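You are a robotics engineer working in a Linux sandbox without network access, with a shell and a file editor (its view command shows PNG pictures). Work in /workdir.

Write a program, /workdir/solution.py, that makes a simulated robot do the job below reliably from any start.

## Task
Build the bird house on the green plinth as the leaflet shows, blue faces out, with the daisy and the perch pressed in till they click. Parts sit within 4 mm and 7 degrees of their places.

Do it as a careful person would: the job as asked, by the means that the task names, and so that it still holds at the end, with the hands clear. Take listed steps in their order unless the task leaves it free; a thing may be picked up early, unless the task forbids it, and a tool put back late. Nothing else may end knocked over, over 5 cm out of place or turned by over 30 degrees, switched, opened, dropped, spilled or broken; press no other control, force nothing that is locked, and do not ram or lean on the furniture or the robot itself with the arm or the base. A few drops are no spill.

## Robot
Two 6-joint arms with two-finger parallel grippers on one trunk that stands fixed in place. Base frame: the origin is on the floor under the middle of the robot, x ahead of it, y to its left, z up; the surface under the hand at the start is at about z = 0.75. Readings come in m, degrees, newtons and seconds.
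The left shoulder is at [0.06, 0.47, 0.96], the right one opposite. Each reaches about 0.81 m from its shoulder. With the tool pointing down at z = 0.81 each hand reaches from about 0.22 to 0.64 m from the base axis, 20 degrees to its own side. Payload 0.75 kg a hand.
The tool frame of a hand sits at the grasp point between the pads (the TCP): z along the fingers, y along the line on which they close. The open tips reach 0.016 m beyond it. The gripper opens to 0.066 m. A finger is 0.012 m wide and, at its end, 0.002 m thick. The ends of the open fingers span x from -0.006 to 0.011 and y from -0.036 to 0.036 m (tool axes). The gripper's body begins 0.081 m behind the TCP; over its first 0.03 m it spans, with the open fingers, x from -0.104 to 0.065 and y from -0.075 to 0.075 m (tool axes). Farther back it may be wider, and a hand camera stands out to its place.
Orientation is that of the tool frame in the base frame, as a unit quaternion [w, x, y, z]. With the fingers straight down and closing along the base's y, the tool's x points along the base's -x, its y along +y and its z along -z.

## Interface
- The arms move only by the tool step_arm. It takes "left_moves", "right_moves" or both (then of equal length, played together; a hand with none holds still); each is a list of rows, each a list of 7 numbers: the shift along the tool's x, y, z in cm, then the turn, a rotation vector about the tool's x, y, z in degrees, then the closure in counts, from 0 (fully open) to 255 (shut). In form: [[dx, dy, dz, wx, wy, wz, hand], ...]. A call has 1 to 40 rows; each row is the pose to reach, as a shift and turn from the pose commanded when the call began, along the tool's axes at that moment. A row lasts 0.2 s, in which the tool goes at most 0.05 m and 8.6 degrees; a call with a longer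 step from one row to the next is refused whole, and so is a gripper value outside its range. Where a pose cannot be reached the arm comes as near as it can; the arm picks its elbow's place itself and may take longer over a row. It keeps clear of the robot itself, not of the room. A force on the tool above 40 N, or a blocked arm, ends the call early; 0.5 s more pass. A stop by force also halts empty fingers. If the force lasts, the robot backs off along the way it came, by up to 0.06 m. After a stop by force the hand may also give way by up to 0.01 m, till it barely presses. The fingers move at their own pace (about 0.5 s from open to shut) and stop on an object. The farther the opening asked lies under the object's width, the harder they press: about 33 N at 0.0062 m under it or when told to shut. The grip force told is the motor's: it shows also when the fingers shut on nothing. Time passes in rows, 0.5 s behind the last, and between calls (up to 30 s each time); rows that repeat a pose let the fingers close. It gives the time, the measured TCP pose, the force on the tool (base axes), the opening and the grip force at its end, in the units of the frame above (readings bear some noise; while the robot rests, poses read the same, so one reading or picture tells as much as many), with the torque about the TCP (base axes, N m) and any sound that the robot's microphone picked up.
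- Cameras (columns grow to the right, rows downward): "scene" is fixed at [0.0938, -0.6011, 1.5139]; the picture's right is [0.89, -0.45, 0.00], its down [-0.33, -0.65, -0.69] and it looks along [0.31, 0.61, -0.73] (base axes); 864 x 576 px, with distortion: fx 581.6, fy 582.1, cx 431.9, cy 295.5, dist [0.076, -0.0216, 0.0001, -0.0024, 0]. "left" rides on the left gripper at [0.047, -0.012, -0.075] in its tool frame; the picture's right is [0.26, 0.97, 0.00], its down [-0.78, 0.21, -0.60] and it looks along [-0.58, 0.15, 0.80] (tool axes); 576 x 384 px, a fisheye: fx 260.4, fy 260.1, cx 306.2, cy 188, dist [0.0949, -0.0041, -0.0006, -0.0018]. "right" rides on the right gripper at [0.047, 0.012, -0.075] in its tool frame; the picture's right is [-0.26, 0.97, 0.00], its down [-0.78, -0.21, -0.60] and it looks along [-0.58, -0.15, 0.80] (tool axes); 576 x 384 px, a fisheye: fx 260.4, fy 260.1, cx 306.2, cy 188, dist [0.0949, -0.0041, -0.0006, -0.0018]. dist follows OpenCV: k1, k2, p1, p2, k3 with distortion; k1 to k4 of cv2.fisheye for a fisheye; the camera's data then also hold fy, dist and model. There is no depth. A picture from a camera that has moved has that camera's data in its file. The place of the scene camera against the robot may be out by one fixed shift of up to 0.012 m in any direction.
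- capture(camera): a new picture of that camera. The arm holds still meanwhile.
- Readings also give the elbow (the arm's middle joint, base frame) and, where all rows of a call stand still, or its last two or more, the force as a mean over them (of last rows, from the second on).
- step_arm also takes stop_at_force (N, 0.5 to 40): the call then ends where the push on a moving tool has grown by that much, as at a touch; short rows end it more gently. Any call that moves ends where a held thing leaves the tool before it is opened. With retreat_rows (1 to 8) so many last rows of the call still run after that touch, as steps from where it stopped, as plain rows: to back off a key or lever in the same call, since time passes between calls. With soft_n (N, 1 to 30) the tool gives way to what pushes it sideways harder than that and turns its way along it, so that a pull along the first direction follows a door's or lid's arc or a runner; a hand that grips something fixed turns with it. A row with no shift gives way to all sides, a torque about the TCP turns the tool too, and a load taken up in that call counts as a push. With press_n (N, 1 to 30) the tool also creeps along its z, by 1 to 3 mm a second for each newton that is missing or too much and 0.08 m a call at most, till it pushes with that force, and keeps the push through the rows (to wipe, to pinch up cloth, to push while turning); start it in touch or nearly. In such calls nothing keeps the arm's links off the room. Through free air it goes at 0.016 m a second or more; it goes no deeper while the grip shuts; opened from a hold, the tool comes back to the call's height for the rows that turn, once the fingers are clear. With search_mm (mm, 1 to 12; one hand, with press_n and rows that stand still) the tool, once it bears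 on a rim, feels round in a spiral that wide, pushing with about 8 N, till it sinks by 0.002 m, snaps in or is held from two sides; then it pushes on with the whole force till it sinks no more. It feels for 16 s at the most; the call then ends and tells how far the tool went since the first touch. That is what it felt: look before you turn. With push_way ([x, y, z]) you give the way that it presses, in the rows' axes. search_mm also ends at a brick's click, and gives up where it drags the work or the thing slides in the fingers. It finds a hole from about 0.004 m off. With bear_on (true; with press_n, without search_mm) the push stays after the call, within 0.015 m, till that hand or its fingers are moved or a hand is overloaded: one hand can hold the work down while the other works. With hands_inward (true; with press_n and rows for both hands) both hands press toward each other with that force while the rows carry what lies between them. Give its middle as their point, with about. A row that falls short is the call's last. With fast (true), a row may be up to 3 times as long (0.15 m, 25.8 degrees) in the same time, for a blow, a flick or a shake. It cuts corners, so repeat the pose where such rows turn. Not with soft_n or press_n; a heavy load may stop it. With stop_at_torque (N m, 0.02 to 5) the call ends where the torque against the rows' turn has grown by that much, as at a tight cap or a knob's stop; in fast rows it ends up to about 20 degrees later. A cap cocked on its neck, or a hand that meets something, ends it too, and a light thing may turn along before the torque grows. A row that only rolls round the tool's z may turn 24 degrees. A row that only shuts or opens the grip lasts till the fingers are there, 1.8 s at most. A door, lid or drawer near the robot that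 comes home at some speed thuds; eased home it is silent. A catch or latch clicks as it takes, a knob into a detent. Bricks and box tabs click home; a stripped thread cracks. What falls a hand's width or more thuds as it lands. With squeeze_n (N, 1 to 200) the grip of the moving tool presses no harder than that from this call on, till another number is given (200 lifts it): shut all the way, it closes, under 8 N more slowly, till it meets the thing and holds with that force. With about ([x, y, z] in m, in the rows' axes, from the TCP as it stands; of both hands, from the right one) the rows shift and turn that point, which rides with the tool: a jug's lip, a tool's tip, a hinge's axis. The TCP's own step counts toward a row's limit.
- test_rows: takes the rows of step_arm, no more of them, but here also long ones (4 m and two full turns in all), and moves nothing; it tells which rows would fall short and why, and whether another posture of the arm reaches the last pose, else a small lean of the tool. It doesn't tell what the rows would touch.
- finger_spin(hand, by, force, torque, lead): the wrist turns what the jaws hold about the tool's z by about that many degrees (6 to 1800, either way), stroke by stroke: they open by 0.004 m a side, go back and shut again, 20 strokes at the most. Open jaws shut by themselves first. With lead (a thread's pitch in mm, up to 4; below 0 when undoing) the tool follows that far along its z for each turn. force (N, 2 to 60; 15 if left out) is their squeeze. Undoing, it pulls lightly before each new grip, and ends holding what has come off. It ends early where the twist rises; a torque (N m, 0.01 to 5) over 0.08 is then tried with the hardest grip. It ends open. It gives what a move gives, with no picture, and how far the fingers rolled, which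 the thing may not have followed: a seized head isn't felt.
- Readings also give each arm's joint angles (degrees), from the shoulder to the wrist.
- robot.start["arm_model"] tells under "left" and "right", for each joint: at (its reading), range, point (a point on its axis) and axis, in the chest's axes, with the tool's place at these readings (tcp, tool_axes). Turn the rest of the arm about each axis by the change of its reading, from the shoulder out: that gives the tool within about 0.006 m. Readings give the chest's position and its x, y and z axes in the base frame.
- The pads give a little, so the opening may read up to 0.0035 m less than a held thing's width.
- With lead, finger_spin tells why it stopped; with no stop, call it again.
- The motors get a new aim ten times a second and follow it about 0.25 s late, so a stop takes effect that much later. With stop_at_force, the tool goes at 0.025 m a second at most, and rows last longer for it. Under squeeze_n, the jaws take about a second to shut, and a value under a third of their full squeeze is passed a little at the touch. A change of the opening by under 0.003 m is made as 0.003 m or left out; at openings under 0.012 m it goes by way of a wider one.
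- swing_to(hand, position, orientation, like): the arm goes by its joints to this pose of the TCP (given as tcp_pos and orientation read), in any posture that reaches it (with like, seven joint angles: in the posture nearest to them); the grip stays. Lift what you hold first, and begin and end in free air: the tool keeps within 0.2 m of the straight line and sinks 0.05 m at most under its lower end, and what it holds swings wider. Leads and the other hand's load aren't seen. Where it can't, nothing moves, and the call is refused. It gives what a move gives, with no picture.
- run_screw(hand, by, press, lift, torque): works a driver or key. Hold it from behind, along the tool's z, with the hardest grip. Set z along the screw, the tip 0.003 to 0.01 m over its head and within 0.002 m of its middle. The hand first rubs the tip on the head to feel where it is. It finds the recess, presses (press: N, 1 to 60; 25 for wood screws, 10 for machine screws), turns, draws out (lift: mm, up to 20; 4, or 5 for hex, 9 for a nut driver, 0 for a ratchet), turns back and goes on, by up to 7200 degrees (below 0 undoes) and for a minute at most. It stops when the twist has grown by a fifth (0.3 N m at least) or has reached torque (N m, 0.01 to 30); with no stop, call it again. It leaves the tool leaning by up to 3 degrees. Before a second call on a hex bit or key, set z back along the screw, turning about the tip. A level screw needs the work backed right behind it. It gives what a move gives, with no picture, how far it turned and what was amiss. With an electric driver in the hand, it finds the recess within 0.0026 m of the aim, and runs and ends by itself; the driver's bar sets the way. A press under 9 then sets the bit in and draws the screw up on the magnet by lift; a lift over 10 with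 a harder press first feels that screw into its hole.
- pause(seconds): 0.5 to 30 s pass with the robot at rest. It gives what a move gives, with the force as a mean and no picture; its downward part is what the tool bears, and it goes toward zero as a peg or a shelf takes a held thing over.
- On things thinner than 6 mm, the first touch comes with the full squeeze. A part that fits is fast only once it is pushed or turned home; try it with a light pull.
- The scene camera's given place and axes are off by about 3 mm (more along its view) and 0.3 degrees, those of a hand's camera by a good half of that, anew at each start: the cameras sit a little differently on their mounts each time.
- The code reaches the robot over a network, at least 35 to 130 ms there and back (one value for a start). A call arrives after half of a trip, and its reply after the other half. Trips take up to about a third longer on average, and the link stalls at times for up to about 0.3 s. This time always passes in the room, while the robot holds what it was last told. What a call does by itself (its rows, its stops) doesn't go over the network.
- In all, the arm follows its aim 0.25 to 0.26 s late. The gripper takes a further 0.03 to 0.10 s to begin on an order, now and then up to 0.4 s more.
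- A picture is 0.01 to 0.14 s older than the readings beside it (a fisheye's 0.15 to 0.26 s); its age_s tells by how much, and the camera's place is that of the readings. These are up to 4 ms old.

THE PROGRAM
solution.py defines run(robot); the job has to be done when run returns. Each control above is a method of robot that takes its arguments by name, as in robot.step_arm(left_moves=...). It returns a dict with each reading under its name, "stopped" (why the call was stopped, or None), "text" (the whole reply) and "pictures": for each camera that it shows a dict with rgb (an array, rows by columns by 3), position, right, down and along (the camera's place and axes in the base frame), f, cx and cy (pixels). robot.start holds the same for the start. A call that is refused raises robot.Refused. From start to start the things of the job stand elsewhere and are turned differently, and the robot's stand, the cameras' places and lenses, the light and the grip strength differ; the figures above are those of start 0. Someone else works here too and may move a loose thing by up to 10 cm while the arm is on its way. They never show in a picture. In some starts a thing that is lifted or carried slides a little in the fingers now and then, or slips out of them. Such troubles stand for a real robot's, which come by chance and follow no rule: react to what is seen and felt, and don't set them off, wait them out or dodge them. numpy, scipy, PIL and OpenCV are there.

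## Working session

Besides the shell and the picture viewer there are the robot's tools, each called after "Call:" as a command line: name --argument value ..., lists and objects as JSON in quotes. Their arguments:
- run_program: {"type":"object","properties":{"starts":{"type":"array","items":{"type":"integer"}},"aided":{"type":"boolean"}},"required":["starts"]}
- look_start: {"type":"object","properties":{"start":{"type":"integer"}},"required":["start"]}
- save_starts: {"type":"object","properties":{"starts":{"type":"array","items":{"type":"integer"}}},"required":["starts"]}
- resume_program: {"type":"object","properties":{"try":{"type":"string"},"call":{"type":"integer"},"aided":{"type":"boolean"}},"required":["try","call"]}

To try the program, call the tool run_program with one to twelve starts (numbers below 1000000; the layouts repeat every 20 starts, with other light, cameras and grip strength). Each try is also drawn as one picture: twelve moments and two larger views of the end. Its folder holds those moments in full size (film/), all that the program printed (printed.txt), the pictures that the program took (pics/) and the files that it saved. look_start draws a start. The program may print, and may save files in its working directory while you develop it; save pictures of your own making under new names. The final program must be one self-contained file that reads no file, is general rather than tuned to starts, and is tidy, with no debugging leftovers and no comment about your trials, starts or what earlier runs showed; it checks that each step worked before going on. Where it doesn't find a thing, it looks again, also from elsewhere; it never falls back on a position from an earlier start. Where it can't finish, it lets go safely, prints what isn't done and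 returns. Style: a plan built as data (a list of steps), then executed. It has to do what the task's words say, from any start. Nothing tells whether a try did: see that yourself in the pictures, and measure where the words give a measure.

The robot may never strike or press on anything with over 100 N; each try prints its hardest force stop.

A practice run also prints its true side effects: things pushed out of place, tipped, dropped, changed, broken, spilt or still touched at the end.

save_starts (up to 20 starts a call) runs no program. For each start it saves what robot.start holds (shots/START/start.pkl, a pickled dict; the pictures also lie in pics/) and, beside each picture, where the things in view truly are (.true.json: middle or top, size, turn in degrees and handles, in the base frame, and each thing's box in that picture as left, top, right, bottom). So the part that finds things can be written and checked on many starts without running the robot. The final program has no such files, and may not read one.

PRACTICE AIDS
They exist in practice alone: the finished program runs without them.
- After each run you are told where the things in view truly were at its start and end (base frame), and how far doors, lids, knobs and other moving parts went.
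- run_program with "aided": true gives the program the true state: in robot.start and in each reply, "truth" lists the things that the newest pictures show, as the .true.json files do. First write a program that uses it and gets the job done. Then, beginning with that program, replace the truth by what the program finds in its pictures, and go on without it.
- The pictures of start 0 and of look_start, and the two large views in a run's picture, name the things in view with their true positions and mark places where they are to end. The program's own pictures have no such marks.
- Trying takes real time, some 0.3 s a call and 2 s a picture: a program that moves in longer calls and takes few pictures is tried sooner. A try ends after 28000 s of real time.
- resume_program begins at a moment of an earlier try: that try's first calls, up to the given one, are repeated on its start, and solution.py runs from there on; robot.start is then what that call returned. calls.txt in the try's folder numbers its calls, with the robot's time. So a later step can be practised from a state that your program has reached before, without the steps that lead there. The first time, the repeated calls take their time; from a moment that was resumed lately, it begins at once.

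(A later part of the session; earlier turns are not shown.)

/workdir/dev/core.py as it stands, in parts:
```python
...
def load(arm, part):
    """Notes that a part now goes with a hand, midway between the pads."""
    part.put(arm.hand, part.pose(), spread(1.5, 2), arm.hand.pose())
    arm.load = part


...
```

```bash
cd /workdir && cat src/80_fitting.py src/82_pressing.py src/85_recovery.py src/90_plan.py
```

```text
# ------------------------------------------------------------------------------------ fitting parts
# The arms are less exact than the fits. So a part goes in tilted, one corner first: that corner is
# pushed into the opening's corner, and the part is then wiggled upright.

@dataclass
class Fit:
    """How a kind of part enters its opening. Pairs are along the part's x and y, in millimetres and degrees."""
    depth: float
    corner: tuple
    tilt: tuple
    inset: tuple
    sink: float
    wiggle: float


FITS = {
    "post": Fit(20, (11, 11), (8, 8), (3.5, 3.5), 2.6, 2),
    "wall": Fit(95, (43, 3), (0, 12), (0, 2.2), 1.0, 1),
    "plain gable": Fit(95, (43, 3), (3, 12), (1, 2.2), 1.0, 1),
    "drilled gable": Fit(95, (43, 3), (3, 12), (1, 2.2), 1.0, 1),
    "fence": Fit(20, (30, 3), (5, 12), (3, 2.2), 0.9, 1.5),
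    "perch": Fit(5, (2.8, 2.8), (9, 9), (1.8, 1.8), 1.4, 3),
    "daisy": Fit(5, (9.2, 9.2), (5, 5), (2.2, 2.2), 2.5, 3),
    "roof": Fit(6, (50, 50), (0, 0), (0, 0), 5, 0.5),
}
SNAPPING = ("perch", "daisy")
SLIP = spread([1, 0.3, 1], [0.5, 1.5, 0.5])
SLIDE = spread(1.5, 0.7) * LEVEL
PLAY = spread([0.15, 0.15, 0.6], [0.4, 0.4, 0.3])


def unsettle(scene, thing, times=1):
    """Allows for what a touch may have done to a held part, the plinth or a part on it."""
    holders = [arm for arm in scene.arms if arm.load is thing]
    if holders:
        lever = np.clip(length(thing.local[:3, 3] - PAD) / 0.05, 0.3, 1)
        thing.loosen(times * lever * SLIP, holders[0].hand.pose() @ shift(PAD))
    else:
        thing.loosen(times * (SLIDE if thing.kind == "plinth" else PLAY))


def measure(scene, arm, seat, part):
    """Looks anew at the house, a seat's base and a part, with both cameras."""
    plinth, = scene.all("plinth")
    for thing in dict.fromkeys([plinth, part, *(thing for thing in scene.things if thing.parent is plinth)]):
        unsettle(scene, thing)
    photos = []
    for eye in (scene.other(arm), arm):
        photos.append(photo := scene.observe(eye))
        for thing, times in product(dict.fromkeys([plinth, seat.base, part]), (1, 3, 8)):
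            match = photo.matches[thing]
            if match and match.edges > 30 and match.edge_share < 0.65:
                unsettle(scene, thing, times - 1)
                photo.matches[thing] = scene.track(photo.view, eye, thing)
    for thing in (seat.base, part):
        if not any(photo.shows(thing) for photo in photos):
            raise Missing(thing)


@dataclass
class Seat:
    """Where a part belongs on another thing."""
    base: Thing
    local: np.ndarray

    def pose(self):
        return self.base.pose() @ self.local

    def error(self, part):
        """How far a part's middle is from its place here, and by what angle it is turned."""
        T = self.pose()
        if part.kind in SNAPPING:
            return apart(T, part.pose())[0], length(T[:3, 2] - part.pose()[:3, 2])
        ways, angles = apart(T @ SYMMETRIES.get(part.kind, SAME[None]), part.pose(), part.shape.middle)
        return ways[angles.argmin()], angles.min()


class Entry:
    """The way of a held part into its seat, by one of its corners. Heights count from the seat."""

    def __init__(self, arm, seat, sides):
        self.arm, self.part, self.seat = arm, arm.load, seat
        self.fit = fit = FITS[self.part.kind]
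        self.sides, self.rim = np.array([*sides, 0]), fit.depth * MM
        self.corner, self.inset = (self.sides * [*pair, 0] * MM for pair in (fit.corner, fit.inset))
        self.axis = np.cross(Z, self.sides * [*fit.tilt, 0]) * DEG

    def target(self, height, tilt=0.0, inset=0.0, yaw=0.0):
        return (self.seat.pose() @ shift(height * Z - inset * self.inset)
                @ turn(self.axis, tilt, self.corner) @ turn(Z, yaw * DEG, self.corner))

    def heights(self):
        """How high the leading corner and the opposite one are."""
        return carry(inverse(self.target(0)) @ self.part.pose(), np.array([self.corner, -self.corner]))[:, 2]

    def offset(self):
        """How far the part's end is off the opening's axis."""
        return length((inverse(self.target(0)) @ self.part.pose())[:2, 3])

    def inside(self):
        return self.heights().max() < self.rim - 1.5 * MM and self.offset() < 6 * MM

    def joints(self, poses):
        return self.arm.linkage.solve(np.array(poses) @ inverse(self.part.local))

    def postures(self):
        return self.joints([self.target(self.rim + 0.015, 1, 1), self.target(self.rim, 1),
                            self.target(self.rim), self.target(self.rim / 2), self.target(0)])

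    def press(self, poses, sideways, down):
        force = self.sides * np.sign([*self.fit.tilt, 0]) * sideways - down * Z
        self.arm.press(poses, self.target(0)[:3, :3] @ force, self.corner)

    def wiggle(self, start, end, tilts, sideways, down):
        yaws = self.fit.wiggle * np.array([0.5, 1, 0.5, -0.3, -1, -0.5, 0.3, 0])
        heights, tilts = np.linspace(start, end, 9)[1:], np.linspace(*tilts, 9)[1:]
        self.press([self.target(h, tilt, 0, yaw) for h, tilt, yaw in zip(heights, tilts, yaws)], sideways, down)

    def hover(self):
        arm, grip = self.arm, inverse(self.part.local)
        if self.heights().min() < self.rim + 3 * MM:
            rise = self.target(0)[:3, 2] * (self.rim + 6 * MM - self.heights().min())
            arm.move(shift(rise) @ arm.hand.pose(), 0.005)
        arm.move(self.target(self.rim + 4 * MM, 1, 1) @ grip, 0.005, 1.2 * MM, carry(self.part.local, self.corner[None])[0])

    def enter(self):
        floor = self.rim - self.fit.sink * MM
        for down in (1, 3, 5):
            self.press(between(self.part.pose(), self.target(floor, 1, 1), 3), 0, down)
            if self.heights()[0] < floor + 0.6 * MM:
                break
        for tilts in ((1, 1), (1, 0.66), (0.66, 0.33), (0.33, 0), (0, 0)):
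            floor = max(0, min(floor, self.heights()[0] - MM))
            self.wiggle(floor, floor, tilts, 1, 1)
        self.arm.ease()

    def push_home(self):
        stalls = 0
        while self.heights()[0] > 0.8 * MM and stalls < 3:
            height = self.heights()[0]
            step = min(height, np.clip(0.7 * (self.rim - height), 0.003, 0.012))
            if stalls:
                self.wiggle(height, height - min(step, 0.003), (0, 0), 0, 1 + 3 * stalls)
            else:
                self.press([self.target(h) for h in np.linspace(height, height - step, 4)[1:]], 0, 2)
            stalls = stalls + 1 if height - self.heights()[0] < 0.3 * min(step, 0.004) else 0
        self.arm.ease()


def approach(scene, arm, seat):
    """Brings the held part before its opening. Gives the corners by which it can go in, the handiest first."""
    ways = [Entry(arm, seat, sides) for sides in product((1, -1), repeat=2)]
    room = Passage(arm, scene.fixtures(), arm.opening)
    costs = [strain(way.postures()).max() + 4 * np.exp(-room.gaps(way.postures()[:2]).min().clip(-0.1) / 0.004) for way in ways]
    ways = [ways[i] for i in np.argsort(costs) if costs[i] < min(costs) + 1.5]
    if not ways:
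        raise Trouble(f"the {arm.load.kind} cannot be tilted over its place")
    if ways[0].offset() > 0.012 or ways[0].heights().min() > ways[0].rim + 0.03:
        scene.go(arm, ways[0].joints([ways[0].target(ways[0].rim + 0.02, 1, 1)])[0])
    return ways


def swept(ways):
    """The room that the working arm needs for these entries."""
    arm = ways[0].arm
    room = [piece for way in ways for joints in way.postures() for piece in arm.linkage.pieces(joints, arm.grip.opening)[:5]]
    return room + [(arm.load.shape, ways[0].target(height)) for height in (0, ways[0].rim + 0.015)]


def watch(scene, entry, reserved, before):
    """Brings the free hand's camera to the opening, out of the working arm's way."""
    arm = entry.arm
    corners = level(rectangle(0, 0, *np.multiply(entry.fit.corner, 2) + 2), -1) * MM
    places = carry(np.array([entry.target(entry.rim + 3 * MM), entry.part.pose()]), corners).reshape(-1, 3)
    distance = 0.11 + 2 * length(entry.corner)
    before.append(scene.face(scene.other(arm), places.mean(0), distance, [entry.part], before, places, reserved, steep=0))


def insert(scene, arm, seat):
    """Works the held part into its seat on the plinth."""
    ways, before = approach(scene, arm, seat), []
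    for attempt in range(12):
        entry = ways[attempt % len(ways)]
        if attempt % 3 == 0:
            watch(scene, entry, swept(ways), before)
            measure(scene, arm, seat, arm.load)
        if attempt or not entry.inside():
            entry.hover()
            entry.enter()
            measure(scene, arm, seat, arm.load)
        if entry.inside():
            entry.push_home()
            measure(scene, arm, seat, arm.load)
            if entry.heights().max() < 2.5 * MM and entry.offset() < 2 * MM:
                return
    raise Trouble(f"the {arm.load.kind} does not go in")


def leave(scene, arm, seat):
    """Lets go of a part in its seat, and sees that it stays."""
    part = arm.load
    part.put(seat.base, seat.pose(), spread(0.4, 0.7))
    let_go(arm)
    measure(scene, arm, seat, part)
# ---------------------------------------------------------------------------------------- push fits
# The house is too light to stand against the push. So the free hand takes a gable by its top, bears
# down on it and pushes back.

PUSHES = range(6, 31, 3)


def counter(push):
    """The force of the steadying hand against a push."""
    return -24 * Z - 0.45 * push


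def steadying(scene, entry):
    """A gable, and a grip by which the free hand can hold it.

    The robot keeps the arms' commands apart, and these lie well beyond the hands when they push.
    """
    arm, holder, push = entry.arm, scene.other(entry.arm), -24 * entry.target(0)[:3, 2]
    give = arm.give(arm.joints(), push, entry.target(0)[:3, 3])
    reserved = [piece for share in (0, 0.5, 1) for piece in arm.linkage.pieces(arm.joints() + share * give, arm.opening)[:5]]
    options = []
    for gable in scene.all("drilled gable") + scene.all("plain gable"):
        grips = GRIPS[gable.kind]
        costs = holding_costs(scene.fixtures(gable), holder, grips, gable.pose()[None]) + grips.cost
        for index in zip(*np.nonzero(np.isfinite(costs))):
            grip = grips[index]
            hands = gable.pose() @ rising(grip.pose, 0, -STANDOFF)
            joints = holder.linkage.solve(hands)
            pushing = joints[0] + holder.give(joints[0], counter(push), hands[0, :3, 3])
            if Passage(holder, arm.pieces(), grip.opening).gaps(joints).min() > 0.01:
                gap = Passage(holder, reserved, grip.width).gaps(np.array([joints[0], pushing])).min()
                options.append((costs[index] + 6 * np.exp(-gap / 0.012), gable, grip))
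    if not options:
        raise Trouble(f"the {holder.name} hand finds no place to hold the house")
    return min(options, key=lambda option: option[0])[1:]


def press_home(scene, entry):
    """Pushes harder step by step, and tells whether the part was heard to click."""
    arm, holder, (plinth,), heard = entry.arm, scene.other(entry.arm), scene.all("plinth"), scene.clicks
    way, start = -entry.target(0)[:3, 2], entry.heights().mean()

    def push(force):
        arm.press([entry.part.pose() @ shift(-MM * Z)] * 2, force * way, np.zeros(3))

    gable, grip = steadying(scene, entry)
    pinch(scene, holder, gable, grip)
    stand = holder.hand.pose() @ shift(PAD)
    with suppress(Trouble):
        for force in PUSHES:
            holder.bear(counter(force * way))
            push(force)
            if scene.clicks > heard or start - entry.heights().mean() > 0.022:
                break
        holder.bear(counter(force / 3 * way))
        push(force / 3)
    arm.ease()
    slid = (holder.hand.pose() @ shift(PAD) - stand)[:3, 3] * [1, 1, 0]
    plinth.put(scene.table, shift(slid) @ plinth.pose(), SLIDE)
    let_go(holder)
    return scene.clicks > heard


def press_in(scene, arm, seat):
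    """Centres the held part in its hole in the gable, and presses it in till it clicks."""
    ways, before, pushes = approach(scene, arm, seat), [], 0

    def look():
        watch(scene, ways[0], swept(ways), before)
        measure(scene, arm, seat, arm.load)

    look()
    for attempt in range(12):
        entry = ways[attempt % len(ways)]
        if attempt % 3 == 0:
            look()
        entry.hover()
        entry.enter()
        measure(scene, arm, seat, arm.load)
        if entry.inside() or (entry.offset() < (1 + 0.1 * attempt) * MM and entry.heights().max() < entry.rim + MM):
            if press_home(scene, entry):
                return
            if (pushes := pushes + 1) == 4:
                break
            look()
    raise Trouble(f"the {arm.load.kind} does not click in")
# ------------------------------------------------------------------------------------ after a mishap

def is_there(scene, thing):
    """Whether a thing shows near its place, seen from several sides."""
    thing.loosen(spread(2, 2) * (1 if thing.kind in RESTS else LEVEL))
    photos = look_round(scene, thing.middle(), 0.12 + 1.5 * thing.shape.size, 3, [thing])
    return sum(photo.shows(thing) for photo in photos) >= 2


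def hunt(scene, thing, centre, reach):
    """Searches for a thing, with all that sits in it, and keeps the arms above wherever it may be."""
    riders = scene.riders(thing)
    laden = thing.shape.joined([(rider.shape, inverse(thing.pose()) @ rider.pose()) for rider in riders])
    side = 2 * (reach + thing.shape.size) / MM
    room = Shape(500).block(rectangle(*centre[:2] / MM, side, side), 0, 10 + laden.skin[:, 2].max() / MM).done()
    scene.unseen = [(room, scene.table.pose())]
    for rider in riders:
        rider.known = False
    try:
        locate(scene, thing, centre, reach, shape=laden)
    finally:
        scene.unseen = []
    for rider in riders:
        rider.known = True


def find_again(scene, thing):
    """Finds a thing that has been moved, alone or with what it sits in."""
    if isinstance(thing.parent, Thing):
        find_again(scene, thing.parent)
    if not (thing.known and is_there(scene, thing)):
        hunt(scene, thing, thing.middle(), 0.13)


def find_in_hand(scene, arm):
    """Looks from all sides at a part that has slid in the fingers."""
    part, before = arm.load, []
    for doubt in (3, 6, 10):
        part.loosen(doubt * SLIP * [1, 1, 1, 1, 2, 1], arm.hand.pose() @ shift(PAD))
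        before.append(scene.face(scene.other(arm), part.middle(), 0.1 + part.shape.size, [part], before, steep=0))
        if all([scene.observe(eye).shows(part) for eye in (scene.other(arm), arm)]):
            return


def recover(scene, trouble):
    """Frees the hands of what they should not hold, and finds what has moved or fallen."""
    for arm in scene.arms:
        if arm.load and arm.empty():
            part, arm.load, arm.grip = arm.load, None, None
            part.put(scene.table, part.pose(), spread(1, 1))
            part.known = False
        elif arm.grip and not arm.load:
            let_go(arm)
    lost = [trouble.thing] if isinstance(trouble, Missing) else []
    for thing in dict.fromkeys(lost + [thing for thing in scene.things if not thing.known and thing.kind not in ROUGH]):
        holders = [arm for arm in scene.arms if arm.load is thing]
        if holders:
            find_in_hand(scene, holders[0])
        else:
            find_again(scene, thing)


def stand_back(scene):
    """Puts down what is still held, where it was taken from if that can be reached, and draws both hands away."""
    for arm in scene.arms:
        if arm.load:
            with suppress(Trouble):
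                scene.go(arm, arm.linkage.solve(shift(0.03 * Z) @ arm.load.origin @ inverse(arm.load.local)))
            with suppress(Trouble):
                arm.send(arm.line(shift((TABLE_HEIGHT - arm.load.middle()[2]) * Z) @ arm.hand.pose()), stop_at_force=8)
        with suppress(Trouble):
            if arm.grip:
                let_go(arm)
    for arm in scene.arms * 2:
        with suppress(Trouble):
            scene.park(arm)
# ------------------------------------------------------------------------------------------ the job

@dataclass(eq=False)
class Chore:
    """A step that prepares the work."""
    name: str
    work: object

    def holds(self, scene):
        return True

    def do(self, scene):
        self.work(scene)


@dataclass(eq=False)
class Mount:
    """A step that brings a part of some kind to its place on a base, by some way of fitting."""
    kind: str
    base: str
    place: np.ndarray
    fitting: object

    @property
    def name(self):
        return f"fit a {self.kind} to the {self.base}"

    def seat(self, scene):
        return Seat(scene.all(self.base)[0], self.place)

    def occupant(self, scene, way, angle):
        """The part that is in the seat, within a distance and an angle."""
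        seat = self.seat(scene)
        parts = [part for part in scene.all(self.kind) if part.known and part.parent is seat.base]
        return next((part for part in parts if np.less(seat.error(part), (way, angle)).all()), None)

    def holds(self, scene):
        return self.occupant(scene, 3.2 * MM, 5.5 * DEG) is not None

    def fetch(self, scene, track):
        """Gets a part into the hand that will fit it."""
        part = self.occupant(scene, FITS[self.kind].depth * MM + 0.01, 12 * DEG)
        if part:
            costs = [holding_costs(scene.fixtures(part), arm, GRIPS[self.kind], part.pose()[None]) for arm in scene.arms]
            side, *index = np.unravel_index(np.argmin(costs + GRIPS[self.kind].cost), np.shape(costs))
            take(scene, scene.arms[side], part, GRIPS[self.kind][tuple(index)])
        elif not any(arm.load for arm in scene.arms):
            fitted = [step.occupant(scene, 0.02, 12 * DEG) for step in PLAN if isinstance(step, Mount)]
            way = way_from_table(scene, [part for part in scene.all(self.kind) if part not in fitted], track)
            if way.part is None:
                raise Trouble(f"no hand can take the {self.kind}")
            pick_up(scene, way)
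        for _ in range(5):
            way = way_from_hand(scene, next(arm for arm in scene.arms if arm.load), track)
            if way.next_grip is None:
                return way
            hand_over(scene, way)
        raise Trouble(f"the hands find no grip that suits the {self.kind}")

    def do(self, scene):
        seat, depth = self.seat(scene), FITS[self.kind].depth * MM
        way = self.fetch(scene, rising(seat.pose(), 0, depth / 2, depth + 0.012))
        seat.local = seat.local @ way.symmetry
        self.fitting(scene, way.arm, seat)
        leave(scene, way.arm, seat)


PLAN = [
    Chore("find the parts", survey),
    Chore("turn the plinth", turn_plinth),
    *(Mount(kind, "plinth", place, insert) for kind, place in FRAMEWORK),
    Mount("perch", "drilled gable", PERCH_HOLE, press_in),
    Mount("daisy", "drilled gable", DAISY_HOLE, press_in),
    *(Mount("fence", "plinth", at(*slot, 6), insert) for slot in SLOTS),
    Mount("roof", "plinth", at(0, 15, 108.5), insert),
]
TRIES = 6


def execute(scene, done):
    """Works through the plan. A step is tried anew if it fails, or if its part is later seen out of place."""
    tries = dict.fromkeys(PLAN, 0)
    while left := [step for step in PLAN if step not in done or not step.holds(scene)]:
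        held = [arm.load.kind for arm in scene.arms if arm.load]
        step = next((step for step in left if getattr(step, "kind", None) in held), left[0])
        if tries[step] == TRIES:
            return
        tries[step] += 1
        try:
            step.do(scene)
            done.add(step)
        except Trouble as trouble:
            print(f"{step.name}: {trouble}")
            for _ in range(3):
                try:
                    recover(scene, trouble)
                    break
                except Trouble as again:
                    print(f"while recovering: {again}")


def run(robot):
    scene, done = Scene(robot), set()
    try:
        execute(scene, done)
    finally:
        stand_back(scene)
    left = [step.name for step in PLAN if step not in done or not step.holds(scene)]
    print(f"Not done: {'; '.join(left)}." if left else "The bird house is built.")
```

```bash
cd /workdir && cat src/72_search.py src/74_survey.py; cat dev/full.py; cat go.sh; cat dev/dbg.py; cat tmp/f.sh tmp/sum.py
```

```text
# -------------------------------------------------------------------------------- looking for things

def lying(height, *turns):
    return [shift(height * MM * Z) @ T for T in turns]


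QUARTERS = turn(Z, np.arange(4) * 90 * DEG)
# How each loose part can rest on a level surface, and after how many degrees it looks the same.
RESTS = {
    "roof": ([SAME], 180),
    "daisy": ([SAME, *lying(17, turn(X, np.pi))], 45),
    "perch": (lying(7.7, UPRIGHT), 360),
    "post": ([SAME, *lying(11, *UPRIGHT @ QUARTERS)], 360),
    **{kind: (lying(3, UPRIGHT, UPRIGHT.T), 360) for kind in ("wall", "plain gable", "drilled gable", "fence")},
}
PERCH_BLOCK = shift(np.array([120, -66, 16]) * MM)
TABLE_EDGE = 0.2
LEVEL = np.array([1, 1, 0.01, 0.01, 0.01, 1])


def ground(scene, thing, centre, reach, step):
    """A grid of the places within reach of a centre where a thing could lie."""
    xy = centre[:2] + np.array([*product(*(np.arange(-r, r, step) for r in np.broadcast_to(reach, 2)))])
    places = np.c_[xy, np.full(len(xy), scene.table.pose()[2, 3])]
    heights, tops = np.arange(1, 40, 2) * MM, np.zeros(len(xy))
    for other in scene.things if thing.kind in RESTS else ():
        if other.known and other is not thing:
            gaps = other.shape.distance(carry(inverse(other.pose()), places[:, None] + heights[:, None] * Z))
            tops = np.maximum(tops, ((gaps < 0.005 * (other.kind in ROUGH)) * (heights + MM)).max(1))
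    return (places + tops[:, None] * Z)[tops < 0.035]


def resting_poses(scene, thing, centre, reach):
    """The ways in which a thing may rest within reach of a centre, and how far off the best may be."""
    rests, period = RESTS.get(thing.kind, ([SAME], 360))
    step = 0.003 + 0.06 * thing.shape.size
    angle = min(15 * DEG, 1.5 * step / thing.shape.size)
    centred = [shift(-carry(T, thing.shape.middle[None])[0] * [1, 1, 0]) @ T for T in rests]
    turns = (turn(Z, np.arange(0, period * DEG, angle))[:, None] @ np.array(centred)).reshape(-1, 4, 4)
    poses = (shift(ground(scene, thing, centre, reach, step))[:, None] @ turns).reshape(-1, 4, 4)
    deviations = np.r_[step / 2, step / 2, 0.002, 8 * DEG, 8 * DEG, angle / 2]
    return poses, deviations * (1 if thing.kind in RESTS else LEVEL)


def axes_of(shape, T):
    """The base frame's axes, at the middle of a shape."""
    return shift(carry(T, shape.middle[None])[..., 0, :])


def evidence(shape, T, deviations, sights):
    """Fits a shape near pose T in several pictures: the total score, and the poses of the good fits."""
    into = adjoint(inverse(T) @ axes_of(shape, T))
    covariance = into * np.square(deviations + spread(1.5, 0.4)) @ into.T
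    fits = [(view.fit(shape, eye @ T, eye @ T, covariance, screens, (5, 3.5, 2.5, 2)), eye) for view, eye, screens in sights]
    good = sorted((fit for fit in fits if fit[0].good), key=lambda fit: -fit[0].score)
    return sum(match.score for match, _ in fits), [inverse(eye) @ match.pose for match, eye in good]


def search(scene, thing, photos, centre, reach, shape=None):
    """The places where pictures seem to show a thing at rest, as (score, good fits), the best first."""
    shape = shape or thing.shape
    poses, deviations = resting_poses(scene, thing, centre, reach)
    sights = [photo.sight(scene.in_sight(thing)) for photo in photos]

    def scatter(poses):
        axes = axes_of(shape, poses)
        return axes @ motion(scene.dice.normal(size=(len(poses), 6)) * deviations) @ inverse(axes) @ poses

    count = 24 if shape.size < 0.1 else 8
    guesses = [*shortlist(shape, poses, sights, count, 0.012 + 0.03 * shape.size, scatter)]
    guesses += [board.pose() @ PERCH_BLOCK for board in scene.all("right board") if thing.kind == "perch"]
    places = []
    for score, fits in sorted((evidence(shape, T, deviations, sights) for T in guesses), key=lambda find: -find[0]):
        if fits and all(apart(fits[0], other[0], shape.middle)[0] > shape.size for _, other in places):
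            places.append((score, fits))
    return places


def set_down(scene, thing, T, doubt=3):
    """Notes that a thing rests at about pose T. A loose part may lie askew on an edge."""
    if thing.shape.round:
        T = T @ turn(Z, np.arctan2(-T[2, 0], T[2, 1]))
    if thing.kind in RESTS:
        thing.put(scene.table, T, spread(doubt, doubt * 0.05 / thing.shape.size), axes_of(thing.shape, T))
    else:
        flat = shift([*T[:2, 3], scene.table.pose()[2, 3]]) @ turn(Z, heading(T))
        thing.put(scene.table, flat, spread(doubt, doubt / 2) * LEVEL)


def look_round(scene, point, distance, count, things=(), arm=None, places=None):
    """Pictures from several sides of things or places about a point, by default with the nearer arm."""
    arm, before, photos = arm or scene.arms[int(point[1] < 0)], [], []
    scene.park(scene.other(arm))
    for _ in range(count):
        before.append(scene.face(arm, point, distance, things, before, places))
        photos.append(scene.observe(arm))
    return photos


def look_further(scene, thing, photos, centre, reach):
    """Pictures of the places that the pictures so far show least."""
    places = ground(scene, thing, centre, reach, 0.02) + 0.008 * Z
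    places = places[places[:, 0] > TABLE_EDGE]
    shown = np.zeros(len(places))
    for view, eye, screens in (photo.sight(scene.in_sight(thing)) for photo in photos):
        points = carry(eye, places)
        shown += view.visible(points, screens) * np.minimum(1, (0.27 / length(points)) ** 2)
    near = length(places[:, None] - places) < 0.08
    need = 0.4 ** shown * np.exp(-length(places[:, :2] - centre[:2]) / np.max(reach))
    best = np.argmax(near @ need * scene.dice.uniform(0.7, 1, len(places)))
    wanted = scene.dice.choice(places, 60, p=need * near[best] / (need @ near[best]))
    return look_round(scene, wanted.mean(0), 0.16 + 1.5 * thing.shape.size ** 2 / 0.1, 2, places=wanted)


def locate(scene, thing, centre, reach, photos=(), shape=None):
    """Finds a thing on the table, if need be with more pictures. A small one is then seen from close by."""
    photos, thing.known, refuted, small = list(photos), False, [], thing.shape.size < 0.1
    for attempt in range(8):
        if attempt or not photos:
            photos += look_further(scene, thing, photos, centre, reach)
        for score, fits in search(scene, thing, photos[-8:], centre, reach, shape)[:2]:
            middle = carry(fits[0], thing.shape.middle[None])[0]
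            if small and score > 3 and all(length(middle - place) > 0.02 for place in refuted):
                close = look_round(scene, middle, 0.11 + thing.shape.size, 3, places=carry(fits[0], thing.shape.spots[::8]))
                score, fits = (search(scene, thing, close, middle, 0.015) or [(0, [])])[0]
                refuted.append(middle)
            elif small:
                continue
            if score > 8 and len(fits) > 1:
                return set_down(scene, thing, fits[0])
    raise Trouble(f"the {thing.kind} is nowhere to be seen")
# ------------------------------------------------------------------------------------ the first look

def at(x, y, z, degrees=0):
    return shift(np.array([x, y, z]) * MM) @ turn(Z, degrees * DEG)


WORKPLACE = np.array([0.4, 0, TABLE_HEIGHT])
PANELS = ("wall", "wall", "drilled gable", "plain gable")
RACKS = {"left board": [("post", at(*xy, 13)) for xy in POST_RACK] + [("wall", at(*xy, 13)) for xy in PANEL_RACK],
         "right board": [("fence", at(*xy, 13)) for xy in FENCE_RACK]}


def calibrate(scene, arm, plinth):
    """Learns the arm's errors and the light's hue from views of the plinth, which is found on the way."""
    before, photos = [], []
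    for attempt in range(10):
        point = plinth.middle() if plinth.known else WORKPLACE + scene.dice.normal(size=3) * [0.02, 0.04, 0] * attempt
        before.append(scene.face(arm, point, 0.36, [plinth] * plinth.known, before[-3:]))
        photo = scene.observe(arm)
        if not plinth.known:
            for score, fits in search(scene, plinth, [photo], point, 0.2)[:1]:
                if score > 7:
                    set_down(scene, plinth, fits[0], doubt=25)
                    photo.matches[plinth] = scene.track(photo.view, arm, plinth)
        if photo.shows(plinth) and photo.matches[plinth].edges > 120:
            cells = photo.view.patches(plinth.shape, photo.matches[plinth].pose, scene.screens(arm, plinth))[0]
            arm.cast = np.median(photo.view.hues[cells], axis=0) - PAINTS[GREEN][:2]
            photos.append(photo)
        if len(photos) == 3:
            return photos
    raise Trouble(f"the {arm.name} camera does not see the plinth")


def tell_apart(scene, photos, board, parts, places, turns):
    """Settles which of the parts stands at which place of a rack, and which way round."""
    scores = {}
    for (i, place), kind in product(enumerate(places), {part.kind for part in parts}):
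        sights = [photo.sight(scene.in_sight(parts[i])) for photo in photos]
        tries = [(evidence(SHAPES[kind], board.pose() @ place @ T, spread(0.5, 1.5), sights)[0], T) for T in turns]
        scores[i, kind] = max(tries, key=lambda scored: scored[0])
    best = max(permutations(parts), key=lambda order: sum(scores[i, part.kind][0] for i, part in enumerate(order)))
    for i, part in enumerate(best):
        part.put(board, board.pose() @ places[i] @ scores[i, part.kind][1], spread(0.5, [2.5, 1, 1]))


def survey(scene):
    """Finds the plinth, then everything around it."""
    plinth, (left, right), photos = scene.add("plinth"), scene.arms, {}
    for arm in scene.arms:
        arm.anchor()
    for arm, side in ((left, 1), (right, -1)):
        scene.park(scene.other(arm))
        photos[arm] = calibrate(scene, arm, plinth)
        photos[arm] += look_round(scene, plinth.middle() + 0.28 * side * Y, 0.36, 3, arm=arm)
    photos[right] += look_round(scene, plinth.middle() + [0.13, -0.45, 0], 0.4, 2, arm=right)
    centre, boards = plinth.middle(), {}
    locate(scene, scene.add("roof"), centre - 0.25 * Y, 0.2, photos[right])
    for arm, side, (kind, rack) in zip(scene.arms, (1, -1), RACKS.items()):
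        board = boards[arm] = scene.add(kind)
        laden = board.shape.joined([(SHAPES[kind], T) for kind, T in rack])
        locate(scene, board, centre + 0.28 * side * Y, 0.13, photos[arm], laden)
        for (kind, T), panel in zip(rack, PANELS * 2):
            scene.add(panel if kind == "wall" else kind).put(board, board.pose() @ T, spread(0.5, [2.5, 1, 1]))
    for kind, offset in (("leaflet", (0.25, -0.23, 0)), ("lamp", (0.2, -0.55, 0))):
        thing = scene.add(kind)
        for _, fits in search(scene, thing, photos[right], centre + offset, 0.15)[:1]:
            set_down(scene, thing, fits[0])
    scene.unseen = []
    for kind, reach in (("daisy", 0.2), ("perch", 0.22)):
        locate(scene, scene.add(kind), boards[right].middle() - 0.06 * Y, reach, photos[right][-6:])
    board, places = boards[left], [T for _, T in RACKS["left board"]]
    parts = [thing for thing in scene.things if thing.parent is board]
    for which, turns in ((slice(0, 4), QUARTERS), (slice(4, 8), QUARTERS[::2])):
        middle = np.mean([part.middle() for part in parts[which]], axis=0)
        close = look_round(scene, middle, 0.2, 3, parts[which], left)
        tell_apart(scene, close, board, parts[which], places[which], turns)
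from dbg import *
STATE,STOP_=None,99
def run(robot): whole(robot,STATE,STOP_)
#!/bin/bash
# go.sh [STOP]  |  go.sh RUNDIRPREFIX CALL [STOP] : whole run from the start / from a saved state, stopping before step STOP
if [ -z "$2" ]; then v="None,${1:-99}"; else v="'$(ls -d /workdir/runs/$1*)/state$2.pkl',${3:-99}"; fi
sed -i "s#^STATE,STOP_=.*#STATE,STOP_=$v#" /workdir/dev/full.py
cd /workdir && ./build.py dev full && python3 -c "
import sys; sys.path.insert(0,'dev'); import full"
import pickle, numpy as np, cv2
from core import *
np.set_printoptions(precision=2,suppress=True,linewidth=200)
def load(run):
    f=open(run+'/log.pkl','rb'); L=[]
    while True:
        try: L.append(pickle.load(f))
        except (EOFError,pickle.UnpicklingError): return L
class Fake:
    def __init__(s,start): s.start=start
def wire(im,view,shape,M,col,sc):
    for pl in shape.solids:
        V=[]
        from itertools import combinations
        n=len(pl)
        if n>16: continue
        for c in combinations(range(n),3):
            A=pl[list(c),:3]
            if abs(np.linalg.det(A))>1e-4:
                p=np.linalg.solve(A,-pl[list(c),3])
                if (pl[:,:3]@p+pl[:,3]).max()<1e-6: V.append((p,set(np.nonzero(abs(pl[:,:3]@p+pl[:,3])<1e-6)[0])))
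        for (p,a),(q,b) in combinations(V,2):
            if len(a&b)>=2:
                P=carry(M,np.linspace(p,q,30))
                if P[:,2].min()>-0.02: cv2.polylines(im,[np.int32(((view.project(P)+.5)*sc-.5)*8)],False,col,1,cv2.LINE_AA,3)
def overlay(scene,view,arm,sc=2,things=None,hands=False):
    im=cv2.resize(np.uint8(view.rgb[...,::-1]),None,fx=sc,fy=sc,interpolation=cv2.INTER_CUBIC)
    eye=inverse(arm.camera.pose())
    for t in things or scene.things:
        if not t.known: continue
        M=eye@t.pose(); P,_=view.outline(t.shape,M,scene.screens(arm,t),gap=3)
        for u in view.project(carry(M,P)): cv2.circle(im,tuple(np.int32(((u+.5)*sc-.5)*8).tolist()),5,(0,0,255),-1,cv2.LINE_AA,3)
    if hands:
        for a in scene.arms:
            for sh,T in (a.pieces()[1:3] if a is arm else a.pieces()): wire(im,view,sh,eye@T,(0,255,0),sc)
    return im
def P(x,y,z,yaw): return shift([x,y,z])@turn(Z,yaw*DEG)
def setup0(scene):
    flat=spread([1,1,.05],[.02,.02,.5])
    def add(k,par,T,s): t=scene.add(k); t.put(par,T,s); return t
    pl=add('plinth',None,P(.429,.044,.75,-77),flat); bl=add('left board',None,P(.423,.336,.75,-84),flat); br=add('right board',None,P(.432,-.233,.75,-90),flat)
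    for (x,y),yaw in zip(POST_RACK,(0,90,0,-90)): add('post',bl,bl.pose()@P(x*MM,y*MM,.013,yaw),spread(.3,.7))
    for (x,y),k in zip(PANEL_RACK,('wall','wall','drilled gable','plain gable')): add(k,bl,bl.pose()@P(x*MM,y*MM,.013,0),spread(.5,[2.5,.2,.5]))
    for x,y in FENCE_RACK: add('fence',br,br.pose()@P(x*MM,y*MM,.013,0),spread(.5,[2.5,.2,.5]))
    add('roof',br,P(.452,-.173,.759,-90),flat); add('daisy',br,P(.364,-.285,.759,-90),flat*[1,1,1,1,1,20])
    add('perch',br,P(.351,-.373,.767,79+180)@turn(X,90*DEG)@shift([0,0,-.0245]),spread(1,[1,1,0.1]))
def replay(L,scene,cb):
    for i,(n,kw,r) in enumerate(L):
        if 'left_tcp_pos' in r and i:
            for a in scene.arms: a.note(r)
        for a in scene.arms:
            if a.name in r['pictures']: cb(i,a,View(r['pictures'][a.name],a.cast),r['pictures'][a.name])
class Log:
    def __init__(s,robot): s.robot=robot; s.start=robot.start; s.Refused=robot.Refused; s.hook=lambda r:0; s.f=open('log.pkl','wb'); pickle.dump(('start',{},robot.start),s.f); s.n=0
    def __getattr__(s,n):
        def f(**kw):
            r=getattr(s.robot,n)(**kw); s.n+=1; pickle.dump((n,kw,{**r,'pictures':{}}),s.f); s.f.flush(); s.hook(r)
            for line in r['text'].split('\n'):
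                if any(w in line for w in('sound','click','thud','stopped','heard','out of reach')): say(f'[{s.n}] >>>',line)
            return r
        return f
import core, time
OUT=[None]
def say(*a):
    if OUT[0] is None: OUT[0]=open('out.txt','w')
    print(*a,file=OUT[0],flush=True)
def report(sc):
    for t in sc.things:
        if t.known:
            T=t.pose(); say(f'  {t.kind:14s}',(t.middle()*1e3).round(1),f'yaw {heading(T)/DEG:.1f} z-axis',T[:3,2].round(2))
def trace(robot):
    o=Scene.observe
    def observe(s,arm,things=None):
        p=o(s,arm,things); say(f'[{robot.n}] {arm.name[0]} pic',' '.join(f"{t.kind.replace(' ','')[:6]}:{m.edges}/{m.edge_share:.2f}{'' if m.good else f'!{m.colour_share:.1f}'}" for t,m in p.matches.items() if m and m.edges>14)); return p
    Scene.observe=observe
    se=core.search
    def search(sc,t,*a,**k):
        t0=time.time(); r=se(sc,t,*a,**k); say(f'[{robot.n}] search {t.kind} {time.time()-t0:.0f}s',[(round(float(s),1),len(f),(carry(f[0],t.shape.middle[None])[0]*1e3).round().tolist()) for s,f in r[:3]]); return r
    core.search=search
def save(sc,name):
    robot=sc.robot; sc.robot=None
    pickle.dump(sc,open(name,'wb')); sc.robot=robot
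def resume(robot,name):
    robot=Log(robot); trace(robot); sc=pickle.load(open(name,'rb')); sc.robot=robot
    for t in sc.things: t.shape=SHAPES[t.kind]
    sc.clicks=getattr(sc,'clicks',0)
    import re; robot.n=int(re.findall(r'state(\d+)',name)[0]); return sc
def rel(T):
    t=twist(T); return f'{(t[:3]*1e3).round(2)}mm {(t[3:]/DEG).round(2)}deg'
def snap(sc,arm,name,things=None):
    p=sc.observe(arm); cv2.imwrite(f'{name}.png',overlay(sc,p.view,arm,things=things)); return p
GAB=at(0,-35,26)
SEATS=[('post',at(-50,65,6,-90)),('post',at(50,65,6,180)),('post',at(-50,-35,6,0)),('post',at(50,-35,6,90)),
('wall',at(-50,15,26,-90)),('wall',at(50,15,26,90)),('plain gable',at(0,65,26,180)),('drilled gable',GAB),
('perch',GAB@at(0,2,25)@UPRIGHT),('daisy',GAB@at(0,2,70)@UPRIGHT),('fence',at(-56,-71,6)),('fence',at(56,-71,6)),('roof',at(0,15,108.5))]
def where(e):
    M=inverse(e.target(0))@e.part.pose(); p=(carry(M,e.corner[None])[0]-e.corner)*1e3; p[2]-=e.fit.depth
    return f'{p.round(1)}{(twist(M)[3:]/DEG).round(1)}'.replace('  ',' ').replace('[ ','[')
def trace_fit(robot,detail=False):
    def wrap(name):
        o=getattr(Entry,name)
        def f(s,*a,**k):
            r=o(s,*a,**k); LAST[0]=s; say(f'[{robot.n}]   {name}',s.sides[:2] if name=='hover' else '',where(s)); return r
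        setattr(Entry,name,f)
    for n in ('hover','enter','push_home')+(('press',) if detail else ()): wrap(n)
    pr=Arm.press
    def press(s,poses,force,point):
        pr(s,poses,force,point)
        if length(force)>2.9 and not point.any():
            R=LAST[0].target(0)[:3,:3]; o=s.scene.other(s)
            say(f'[{robot.n}]    F {length(force):.0f}',where(LAST[0]),(s.reply[s.name+'_ft_force']@R).round(0),(o.reply[o.name+'_ft_force']@R).round(0),(o.hand.pose()[:3,3]@R*1e3).round(1))
    Arm.press=press
    st=core.steadying
    def steadying(sc,e):
        g,h=st(sc,e); say('  steady',g.kind,desc(h)); return g,h
    core.steadying=steadying
    m=core.measure
    def measure(sc,arm,seat,part):
        pl=sc.all('plinth')[0]; b=part.local.copy(); p0=pl.pose(); m(sc,arm,seat,part)
        d=twist(shift(-PAD)@part.local@inverse(b)@shift(PAD))
        say(f'[{robot.n}]   seen',where(LAST[0]) if LAST[0] and LAST[0].part is part else '',f'slip {(d[:3]*1e3).round(1)}{(d[3:]/DEG).round(1)} plinth {(twist(inverse(p0)@pl.pose())[[0,1,5]]*[1e3,1e3,57.3]).round(1)}',rel(inverse(GAB)@seat.base.local) if seat.base is not pl else '')
    core.measure=measure
LAST=[None]
def desc(h):
    g=h.pose; p=(g@np.r_[PAD,1])[:3]*1e3
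    return f'{np.degrees(np.arccos(np.clip(-g[2,2],-1,1))):.0f}deg@{p.round()}w{h.width*1e3:.0f}'


def instrument(robot,sc,done):
    """full-run logging: steps, ways, troubles, truth moves, friction data, saved states"""
    trace_fit(robot); T0=time.time()
    def stamp(): return f'[{robot.n}] {time.time()-T0:.0f}s'
    def keep(): sc.done=[PLAN.index(s) for s in done]; save(sc,f'state{robot.n}.pkl')
    for C in (Chore,Mount):
        def do(s,scene,o=C.do):
            keep(); i=PLAN.index(s); say(f'=== {stamp()} step {i} {s.name}')
            if i>=STOP[0]: raise SystemExit
            try: o(s,scene)
            except Trouble as e: say(f'!!! {stamp()}',e); raise
            if i==0: report(scene)
            if i>1:
                p=s.occupant(scene,.05,1); w,a=s.seat(scene).error(p) if p else (9,9); say(f'  final {w*1e3:.1f}mm {a/DEG:.1f}deg', '' if s.holds(scene) else 'OFF')
        C.do=do
    def wrap(name,after=None,before=None):
        o=getattr(core,name)
        def f(*a,**k):
            t=time.time()
            if before: say(f'  {stamp()} {name}',before(*a))
            try: r=o(*a,**k)
            except Trouble as e: say(f'  {stamp()} {name} failed:',e); raise
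            if after: say(f'  {stamp()} {name} ({time.time()-t:.0f}s)',after(r,*a))
            return r
        setattr(core,name,f)
    way=lambda w,*a: f'{w.cost:.1f} '+(f'{w.arm.name} {desc(w.grip)} > {w.next_grip and desc(w.next_grip)}' if w.arm else '')
    wrap('way_from_table',way); wrap('way_from_hand',way)
    wrap('best_stand',lambda T,*a:f'{T[:2,3].round(3)} {heading(T)/DEG:.0f}')
    wrap('stroke',lambda r,*a:f'{r[0].name} {desc(r[1])} {r[2][0][:2,3].round(3)} {heading(r[2][0])/DEG:.0f} -> {r[2][-1][:2,3].round(3)} {heading(r[2][-1])/DEG:.0f}')
    wrap('pick_up',lambda r,sc,w:rel(w.grip.pose@w.part.local)+f' w{w.arm.opening*1e3:.1f}')
    wrap('hand_over',lambda r,sc,w:rel(w.next_grip.pose@w.part.local)+f' w{sc.other(w.arm).opening*1e3:.1f}')
    wrap('hunt',lambda r,sc,t,*a:(t.middle()*1e3).round(),lambda sc,t,c,*a:f'{t.kind} {(c*1e3).round()}')
    wrap('is_there',lambda r,sc,t:f'{t.kind} {r}'); wrap('find_in_hand',lambda r,sc,a:rel(a.grip.pose@a.load.local))
    rc=core.recover
    def recover(scene,e): keep(); say(f'  {stamp()} recover'); rc(scene,e)
    core.recover=recover
    fo=Arm.follow; F=open('follow.pkl','wb')
    def follow(s,joints,push=0.0,relax=True):
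        q0=s.linkage.read.copy(); tr=s.trim.copy(); left=fo(s,joints,push,relax)
        if relax: pickle.dump((robot.n,s.name,q0,s.to_readings(joints),left,tr,s.linkage.weight(s.linkage.read),s.load and s.load.kind,getattr(s,'aims',None)),F); F.flush()
        return left
    Arm.follow=follow
    se=Arm.send
    def send(s,aims,**k): s.aims=np.array(aims); se(s,aims,**k)
    Arm.send=send
    last={}
    def truth(r):
        for t in r.get('truth') or []:
            if 'centre' not in t: continue
            c=np.array(t['centre']); L=last.setdefault(t['name'],[])
            if not any(length(c-p)<.006 for p in L):
                kinds=[k for k in SHAPES if k.split()[-1] in t['name']]
                mine=[th for th in sc.things if th.kind in kinds and th.known]
                if mine and not any(a.load in mine for a in sc.arms) and not any(length(th.middle()-c)<.022 for th in mine): say(f'  [{robot.n}] TRUTH',t['name'],(c*1e3).round(),t.get('yaw'),t.get('tilt'))
                L.append(c); del L[:-8]
    robot.hook=truth
STOP=[99]
def whole(robot,state=None,stop=99):
    STOP[0]=stop
    if state: sc=resume(robot,state); robot=sc.robot; done={PLAN[i] for i in sc.done}
    else: robot=Log(robot); trace(robot); sc=Scene(robot); done=set()
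    instrument(robot,sc,done)
    try: execute(sc,done)
    except SystemExit: return
    stand_back(sc)
    left=[PLAN.index(s) for s in PLAN if s not in done or not s.holds(sc)]; say('LEFT',left); print('left',left)
    for s in PLAN[2:]:
        p=s.occupant(sc,.05,1)
        if p: w,a=s.seat(sc).error(p); say(f'  {s.kind} {w*1e3:.1f}mm {a/DEG:.1f}deg')
f () 
{ 
    python3 - "$@" <<'P'
import sys,re
f,a,b,k=sys.argv[1:5]; n=0
for l in open(f'/workdir/runs/{f}/out.txt'):
    m=re.search(r'\[(\d+)\]',l); n=int(m[1]) if m else n
    if int(a)<=n<=int(b) and 'TRUTH' not in l:
        if ' pic' in l: w=l.split(); l=' '.join([w[1]]+[x for x in w[3:] if re.match(k,x)]); print('   ',l,end=''); continue
        print(re.sub(r' +',' ',l.rstrip())[:150])
P

}
import sys,glob,re
# sum.py RUN : one compact line per step
for d in sorted(glob.glob(f'/workdir/runs/{sys.argv[1]}*')):
    try: L=open(d+'/out.txt').read().split('\n')
    except OSError: continue
    out=[]; notes=[]; cur=None; t=''
    for l in L:
        m=re.match(r'=== \[(\d+)\] (\d+)s step (\d+) (?:fit a )?(\w+)',l)
        if m: cur=[f'{m[4][:2]}{m[3]}@{m[1]}',0,0,'']; out.append(cur); t=m[2]
        elif cur is None: continue
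        elif ' hover ' in l: cur[1]+=1
        elif 'hand_over (' in l: cur[3]+='>'
        elif 'OFF' in l: cur[3]+='OFF'
        elif l.startswith('!!!') or 'TRUTH' in l and 'grooved' not in l or 'failed' in l and 'pick_up' not in l or 'thud' in l: notes.append(l.strip()[:110])
        elif l.startswith('LEFT'): notes.append(l)
    print(d.split('/')[-1],f'{t}s',' '.join(c[0]+(f'x{c[1]}' if c[1]>1 else '')+c[3] for c in out[1:]))
    for n in notes[:int(sys.argv[2]) if sys.argv[2:] else 8]: print('    ',n)
    p=open(d+'/printed.txt').read() if glob.glob(d+'/printed.txt') else ''
    if 'Traceback' in p: print(p[-500:])
```

```bash
cd /workdir && cat tmp/q11.py; python3 tmp/sum.py 039 3; python3 - <<'P'
import json,glob
t=json.load(open(glob.glob('shots/0/**/*scene.true.json',recursive=True)[0]))
for x in (t if isinstance(t,list) else t['things']):
    if 'fence' in x['name'] or 'post' in x['name']: print(x)
P
ls runs/039_start41/pics | tail -5; env | grep -i thread; python3 -c "import numpy; numpy.show_config()" | grep -i -A3 blas | head -12
```

```text
import sys,glob; sys.path.insert(0,'dev')
from dbg import *
V=pickle.load(open(glob.glob('runs/040*/views.pkl')[0],'rb')); out=[]; sh=SHAPES['fence']
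for pic,cast,M,scr in V:
    v=View(pic,cast); m=v.fit(sh,M,M,np.diag(spread(3,3)**2),scr,(4,3,2,2),2); M=m.pose; eye=inverse(M)[:3,3]; print(m.edges,round(m.edge_share,2),(eye*1e3).round())
    y=np.sign(eye[1])*3; s=7; xs=np.arange(-36,36,1/s); zs=np.arange(64,-6,-1/s); g=np.stack([*np.meshgrid(xs,zs)],-1); Pn=np.stack([g[...,0],np.full(g.shape[:2],y),g[...,1]],-1)*1e-3
    im=cv2.remap(np.uint8(v.rgb[...,::-1]),np.float32(v.project(carry(M,Pn.reshape(-1,3))).reshape(g.shape)),None,cv2.INTER_CUBIC)
    for a,b in zip(sh.start,sh.end):
        if abs(a[1]*1e3-y)<.1 and abs(b[1]*1e3-y)<.1:
            for p in np.linspace(a,b,int(length(a-b)*500)+2): cv2.circle(im,(int((p[0]*1e3+36)*s),int((64-p[2]*1e3)*s)),1,(0,0,255),-1)
    out.append(im)
cv2.imwrite('tmp/a.jpg',np.vstack([np.hstack(out[:3]),np.hstack(out[3:])]))
039_start20 505s tu1@85 po2@125 po3@170 po4@218 po4@221 po4@222 po4@223 po4@224 po4@225
     !!! [221] 479s the left arm has no clear way
     !!! [222] 485s the left arm has no clear way
     !!! [223] 491s the left arm has no clear way
039_start22 3882s tu1@87 po2@132 po3@177 po4@228 po5@276 wa6@324 wa7@383x3 pl8@483 dr9@540 pe10@597> pe10@651 pe10@651 pe10@651 pe10@651 pe10@651x2> da11@744 fe12@829x12 fe12@1085x12>> fe12@1378x12 fe12@1605x12>> fe12@1856x10>> po3@2110
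     [341] TRUTH side wall [314. 421. 841.] -79.0 91
     [344] TRUTH side wall [296.  77. 938.] -102.0 101
     [394] TRUTH side wall [360. 431. 840.] -79.0 91
    u, s, vh = gufunc(a, signature=signature)
               ~~~~~~^^^^^^^^^^^^^^^^^^^^^^^^
    raise LinAlgError("SVD did not converge")
numpy.linalg.LinAlgError: SVD did not converge

039_start23 520s tu1@88 po2@122 po3@173 po4@221 po4@224 po4@225 po4@226 po4@227 po4@228
     !!! [224] 494s the left arm has no clear way
     !!! [225] 501s the left arm has no clear way
     !!! [226] 507s the left arm has no clear way
039_start24 2687s tu1@90 po2@125 po3@177 po4@228 po5@279 wa6@332 wa7@385> pl8@464 dr9@519 pe10@582x8 pe10@773x2>> pe10@873x2 da11@944 fe12@1021x5 fe13@1148x12 fe12@1397 fe13@1427 fe13@1467 fe13@1485 fe13@1487 fe13@1489
     [345] TRUTH side wall [305. 260. 840.] -92.0 90
     [348] TRUTH side wall [325. -60. 939.] -117.0 102
     [400] TRUTH side wall [257. 262. 840.] -92.0 90
039_start37 2396s tu1@83 po2@123 po3@170 po4@217 po4@220 po5@268 wa6@319x3 wa7@417x2 pl8@495 dr9@547 pe10@605>> da11@726x3 da11@814 da11@1111 da11@1170 da11@1190 da11@1213
     !!! [220] 490s the left arm has no clear way
     [333] TRUTH side wall [275. 374. 841.] -93.0 90
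     [336] TRUTH side wall [300.  25. 938.] -93.0 102
039_start41 2002s tu1@96 po2@153 po3@206 po4@258 po5@308 wa6@363 wa7@417> pl8@488 dr9@538 pe10@593x3 da11@711 da11@743 fe12@824x7 fe13@1048x2 ro14@1129
     [377] TRUTH side wall [345. 284. 840.] -96.0 90
     [380] TRUTH side wall [321. -47. 937.] -118.0 102
     [430] TRUTH side wall [393. 279. 839.] -96.0 90
{'name': 'grooved post', 'centre': [0.388, 0.292, 0.82], 'size': [0.022, 0.022, 0.115], 'yaw': -84.0, 'tilt': 0, 'foot_top_z': [0.763, 0.878], 'box': [350, 163, 369, 216]}
{'name': 'grooved post', 'centre': [0.467, 0.3, 0.82], 'size': [0.022, 0.022, 0.115], 'yaw': 6.0, 'tilt': 0, 'foot_top_z': [0.763, 0.878], 'box': [386, 151, 404, 202]}
{'name': 'grooved post', 'centre': [0.394, 0.227, 0.82], 'size': [0.022, 0.022, 0.115], 'yaw': -84.0, 'tilt': 0, 'foot_top_z': [0.763, 0.878], 'box': [366, 180, 386, 234]}
{'name': 'grooved post', 'centre': [0.474, 0.236, 0.82], 'size': [0.022, 0.022, 0.115], 'yaw': -174.0, 'tilt': 0, 'foot_top_z': [0.763, 0.878], 'box': [404, 166, 421, 213]}
{'name': 'picket fence', 'centre': [0.438, -0.333, 0.792], 'size': [0.06, 0.006, 0.058], 'yaw': -90.0, 'tilt': 0, 'foot_top_z': [0.763, 0.821], 'box': [553, 422, 589, 478]}
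{'name': 'picket fence', 'centre': [0.491, -0.333, 0.792], 'size': [0.06, 0.006, 0.058], 'yaw': -90.0, 'tilt': 0, 'foot_top_z': [0.763, 0.821], 'box': [583, 406, 622, 461]}
986_right.png
989_left.json
989_left.png
991_right.json
991_right.png
    "blas": {
      "name": "scipy-openblas",
      "found": true,
      "version": "0.3.30",
      "detection method": "pkgconfig",
      "openblas configuration": "OpenBLAS 0.3.30  USE64BITINT DYNAMIC_ARCH NO_AFFINITY Haswell MAX_THREADS=64",
      "pc file directory": "/project/.openblas"
    },
    "lapack": {
      "name": "scipy-openblas",
numpy/__config__.py:155: UserWarning: Install `pyyaml` for better output
  warnings.warn("Install `pyyaml` for better output", stacklevel=1)
```

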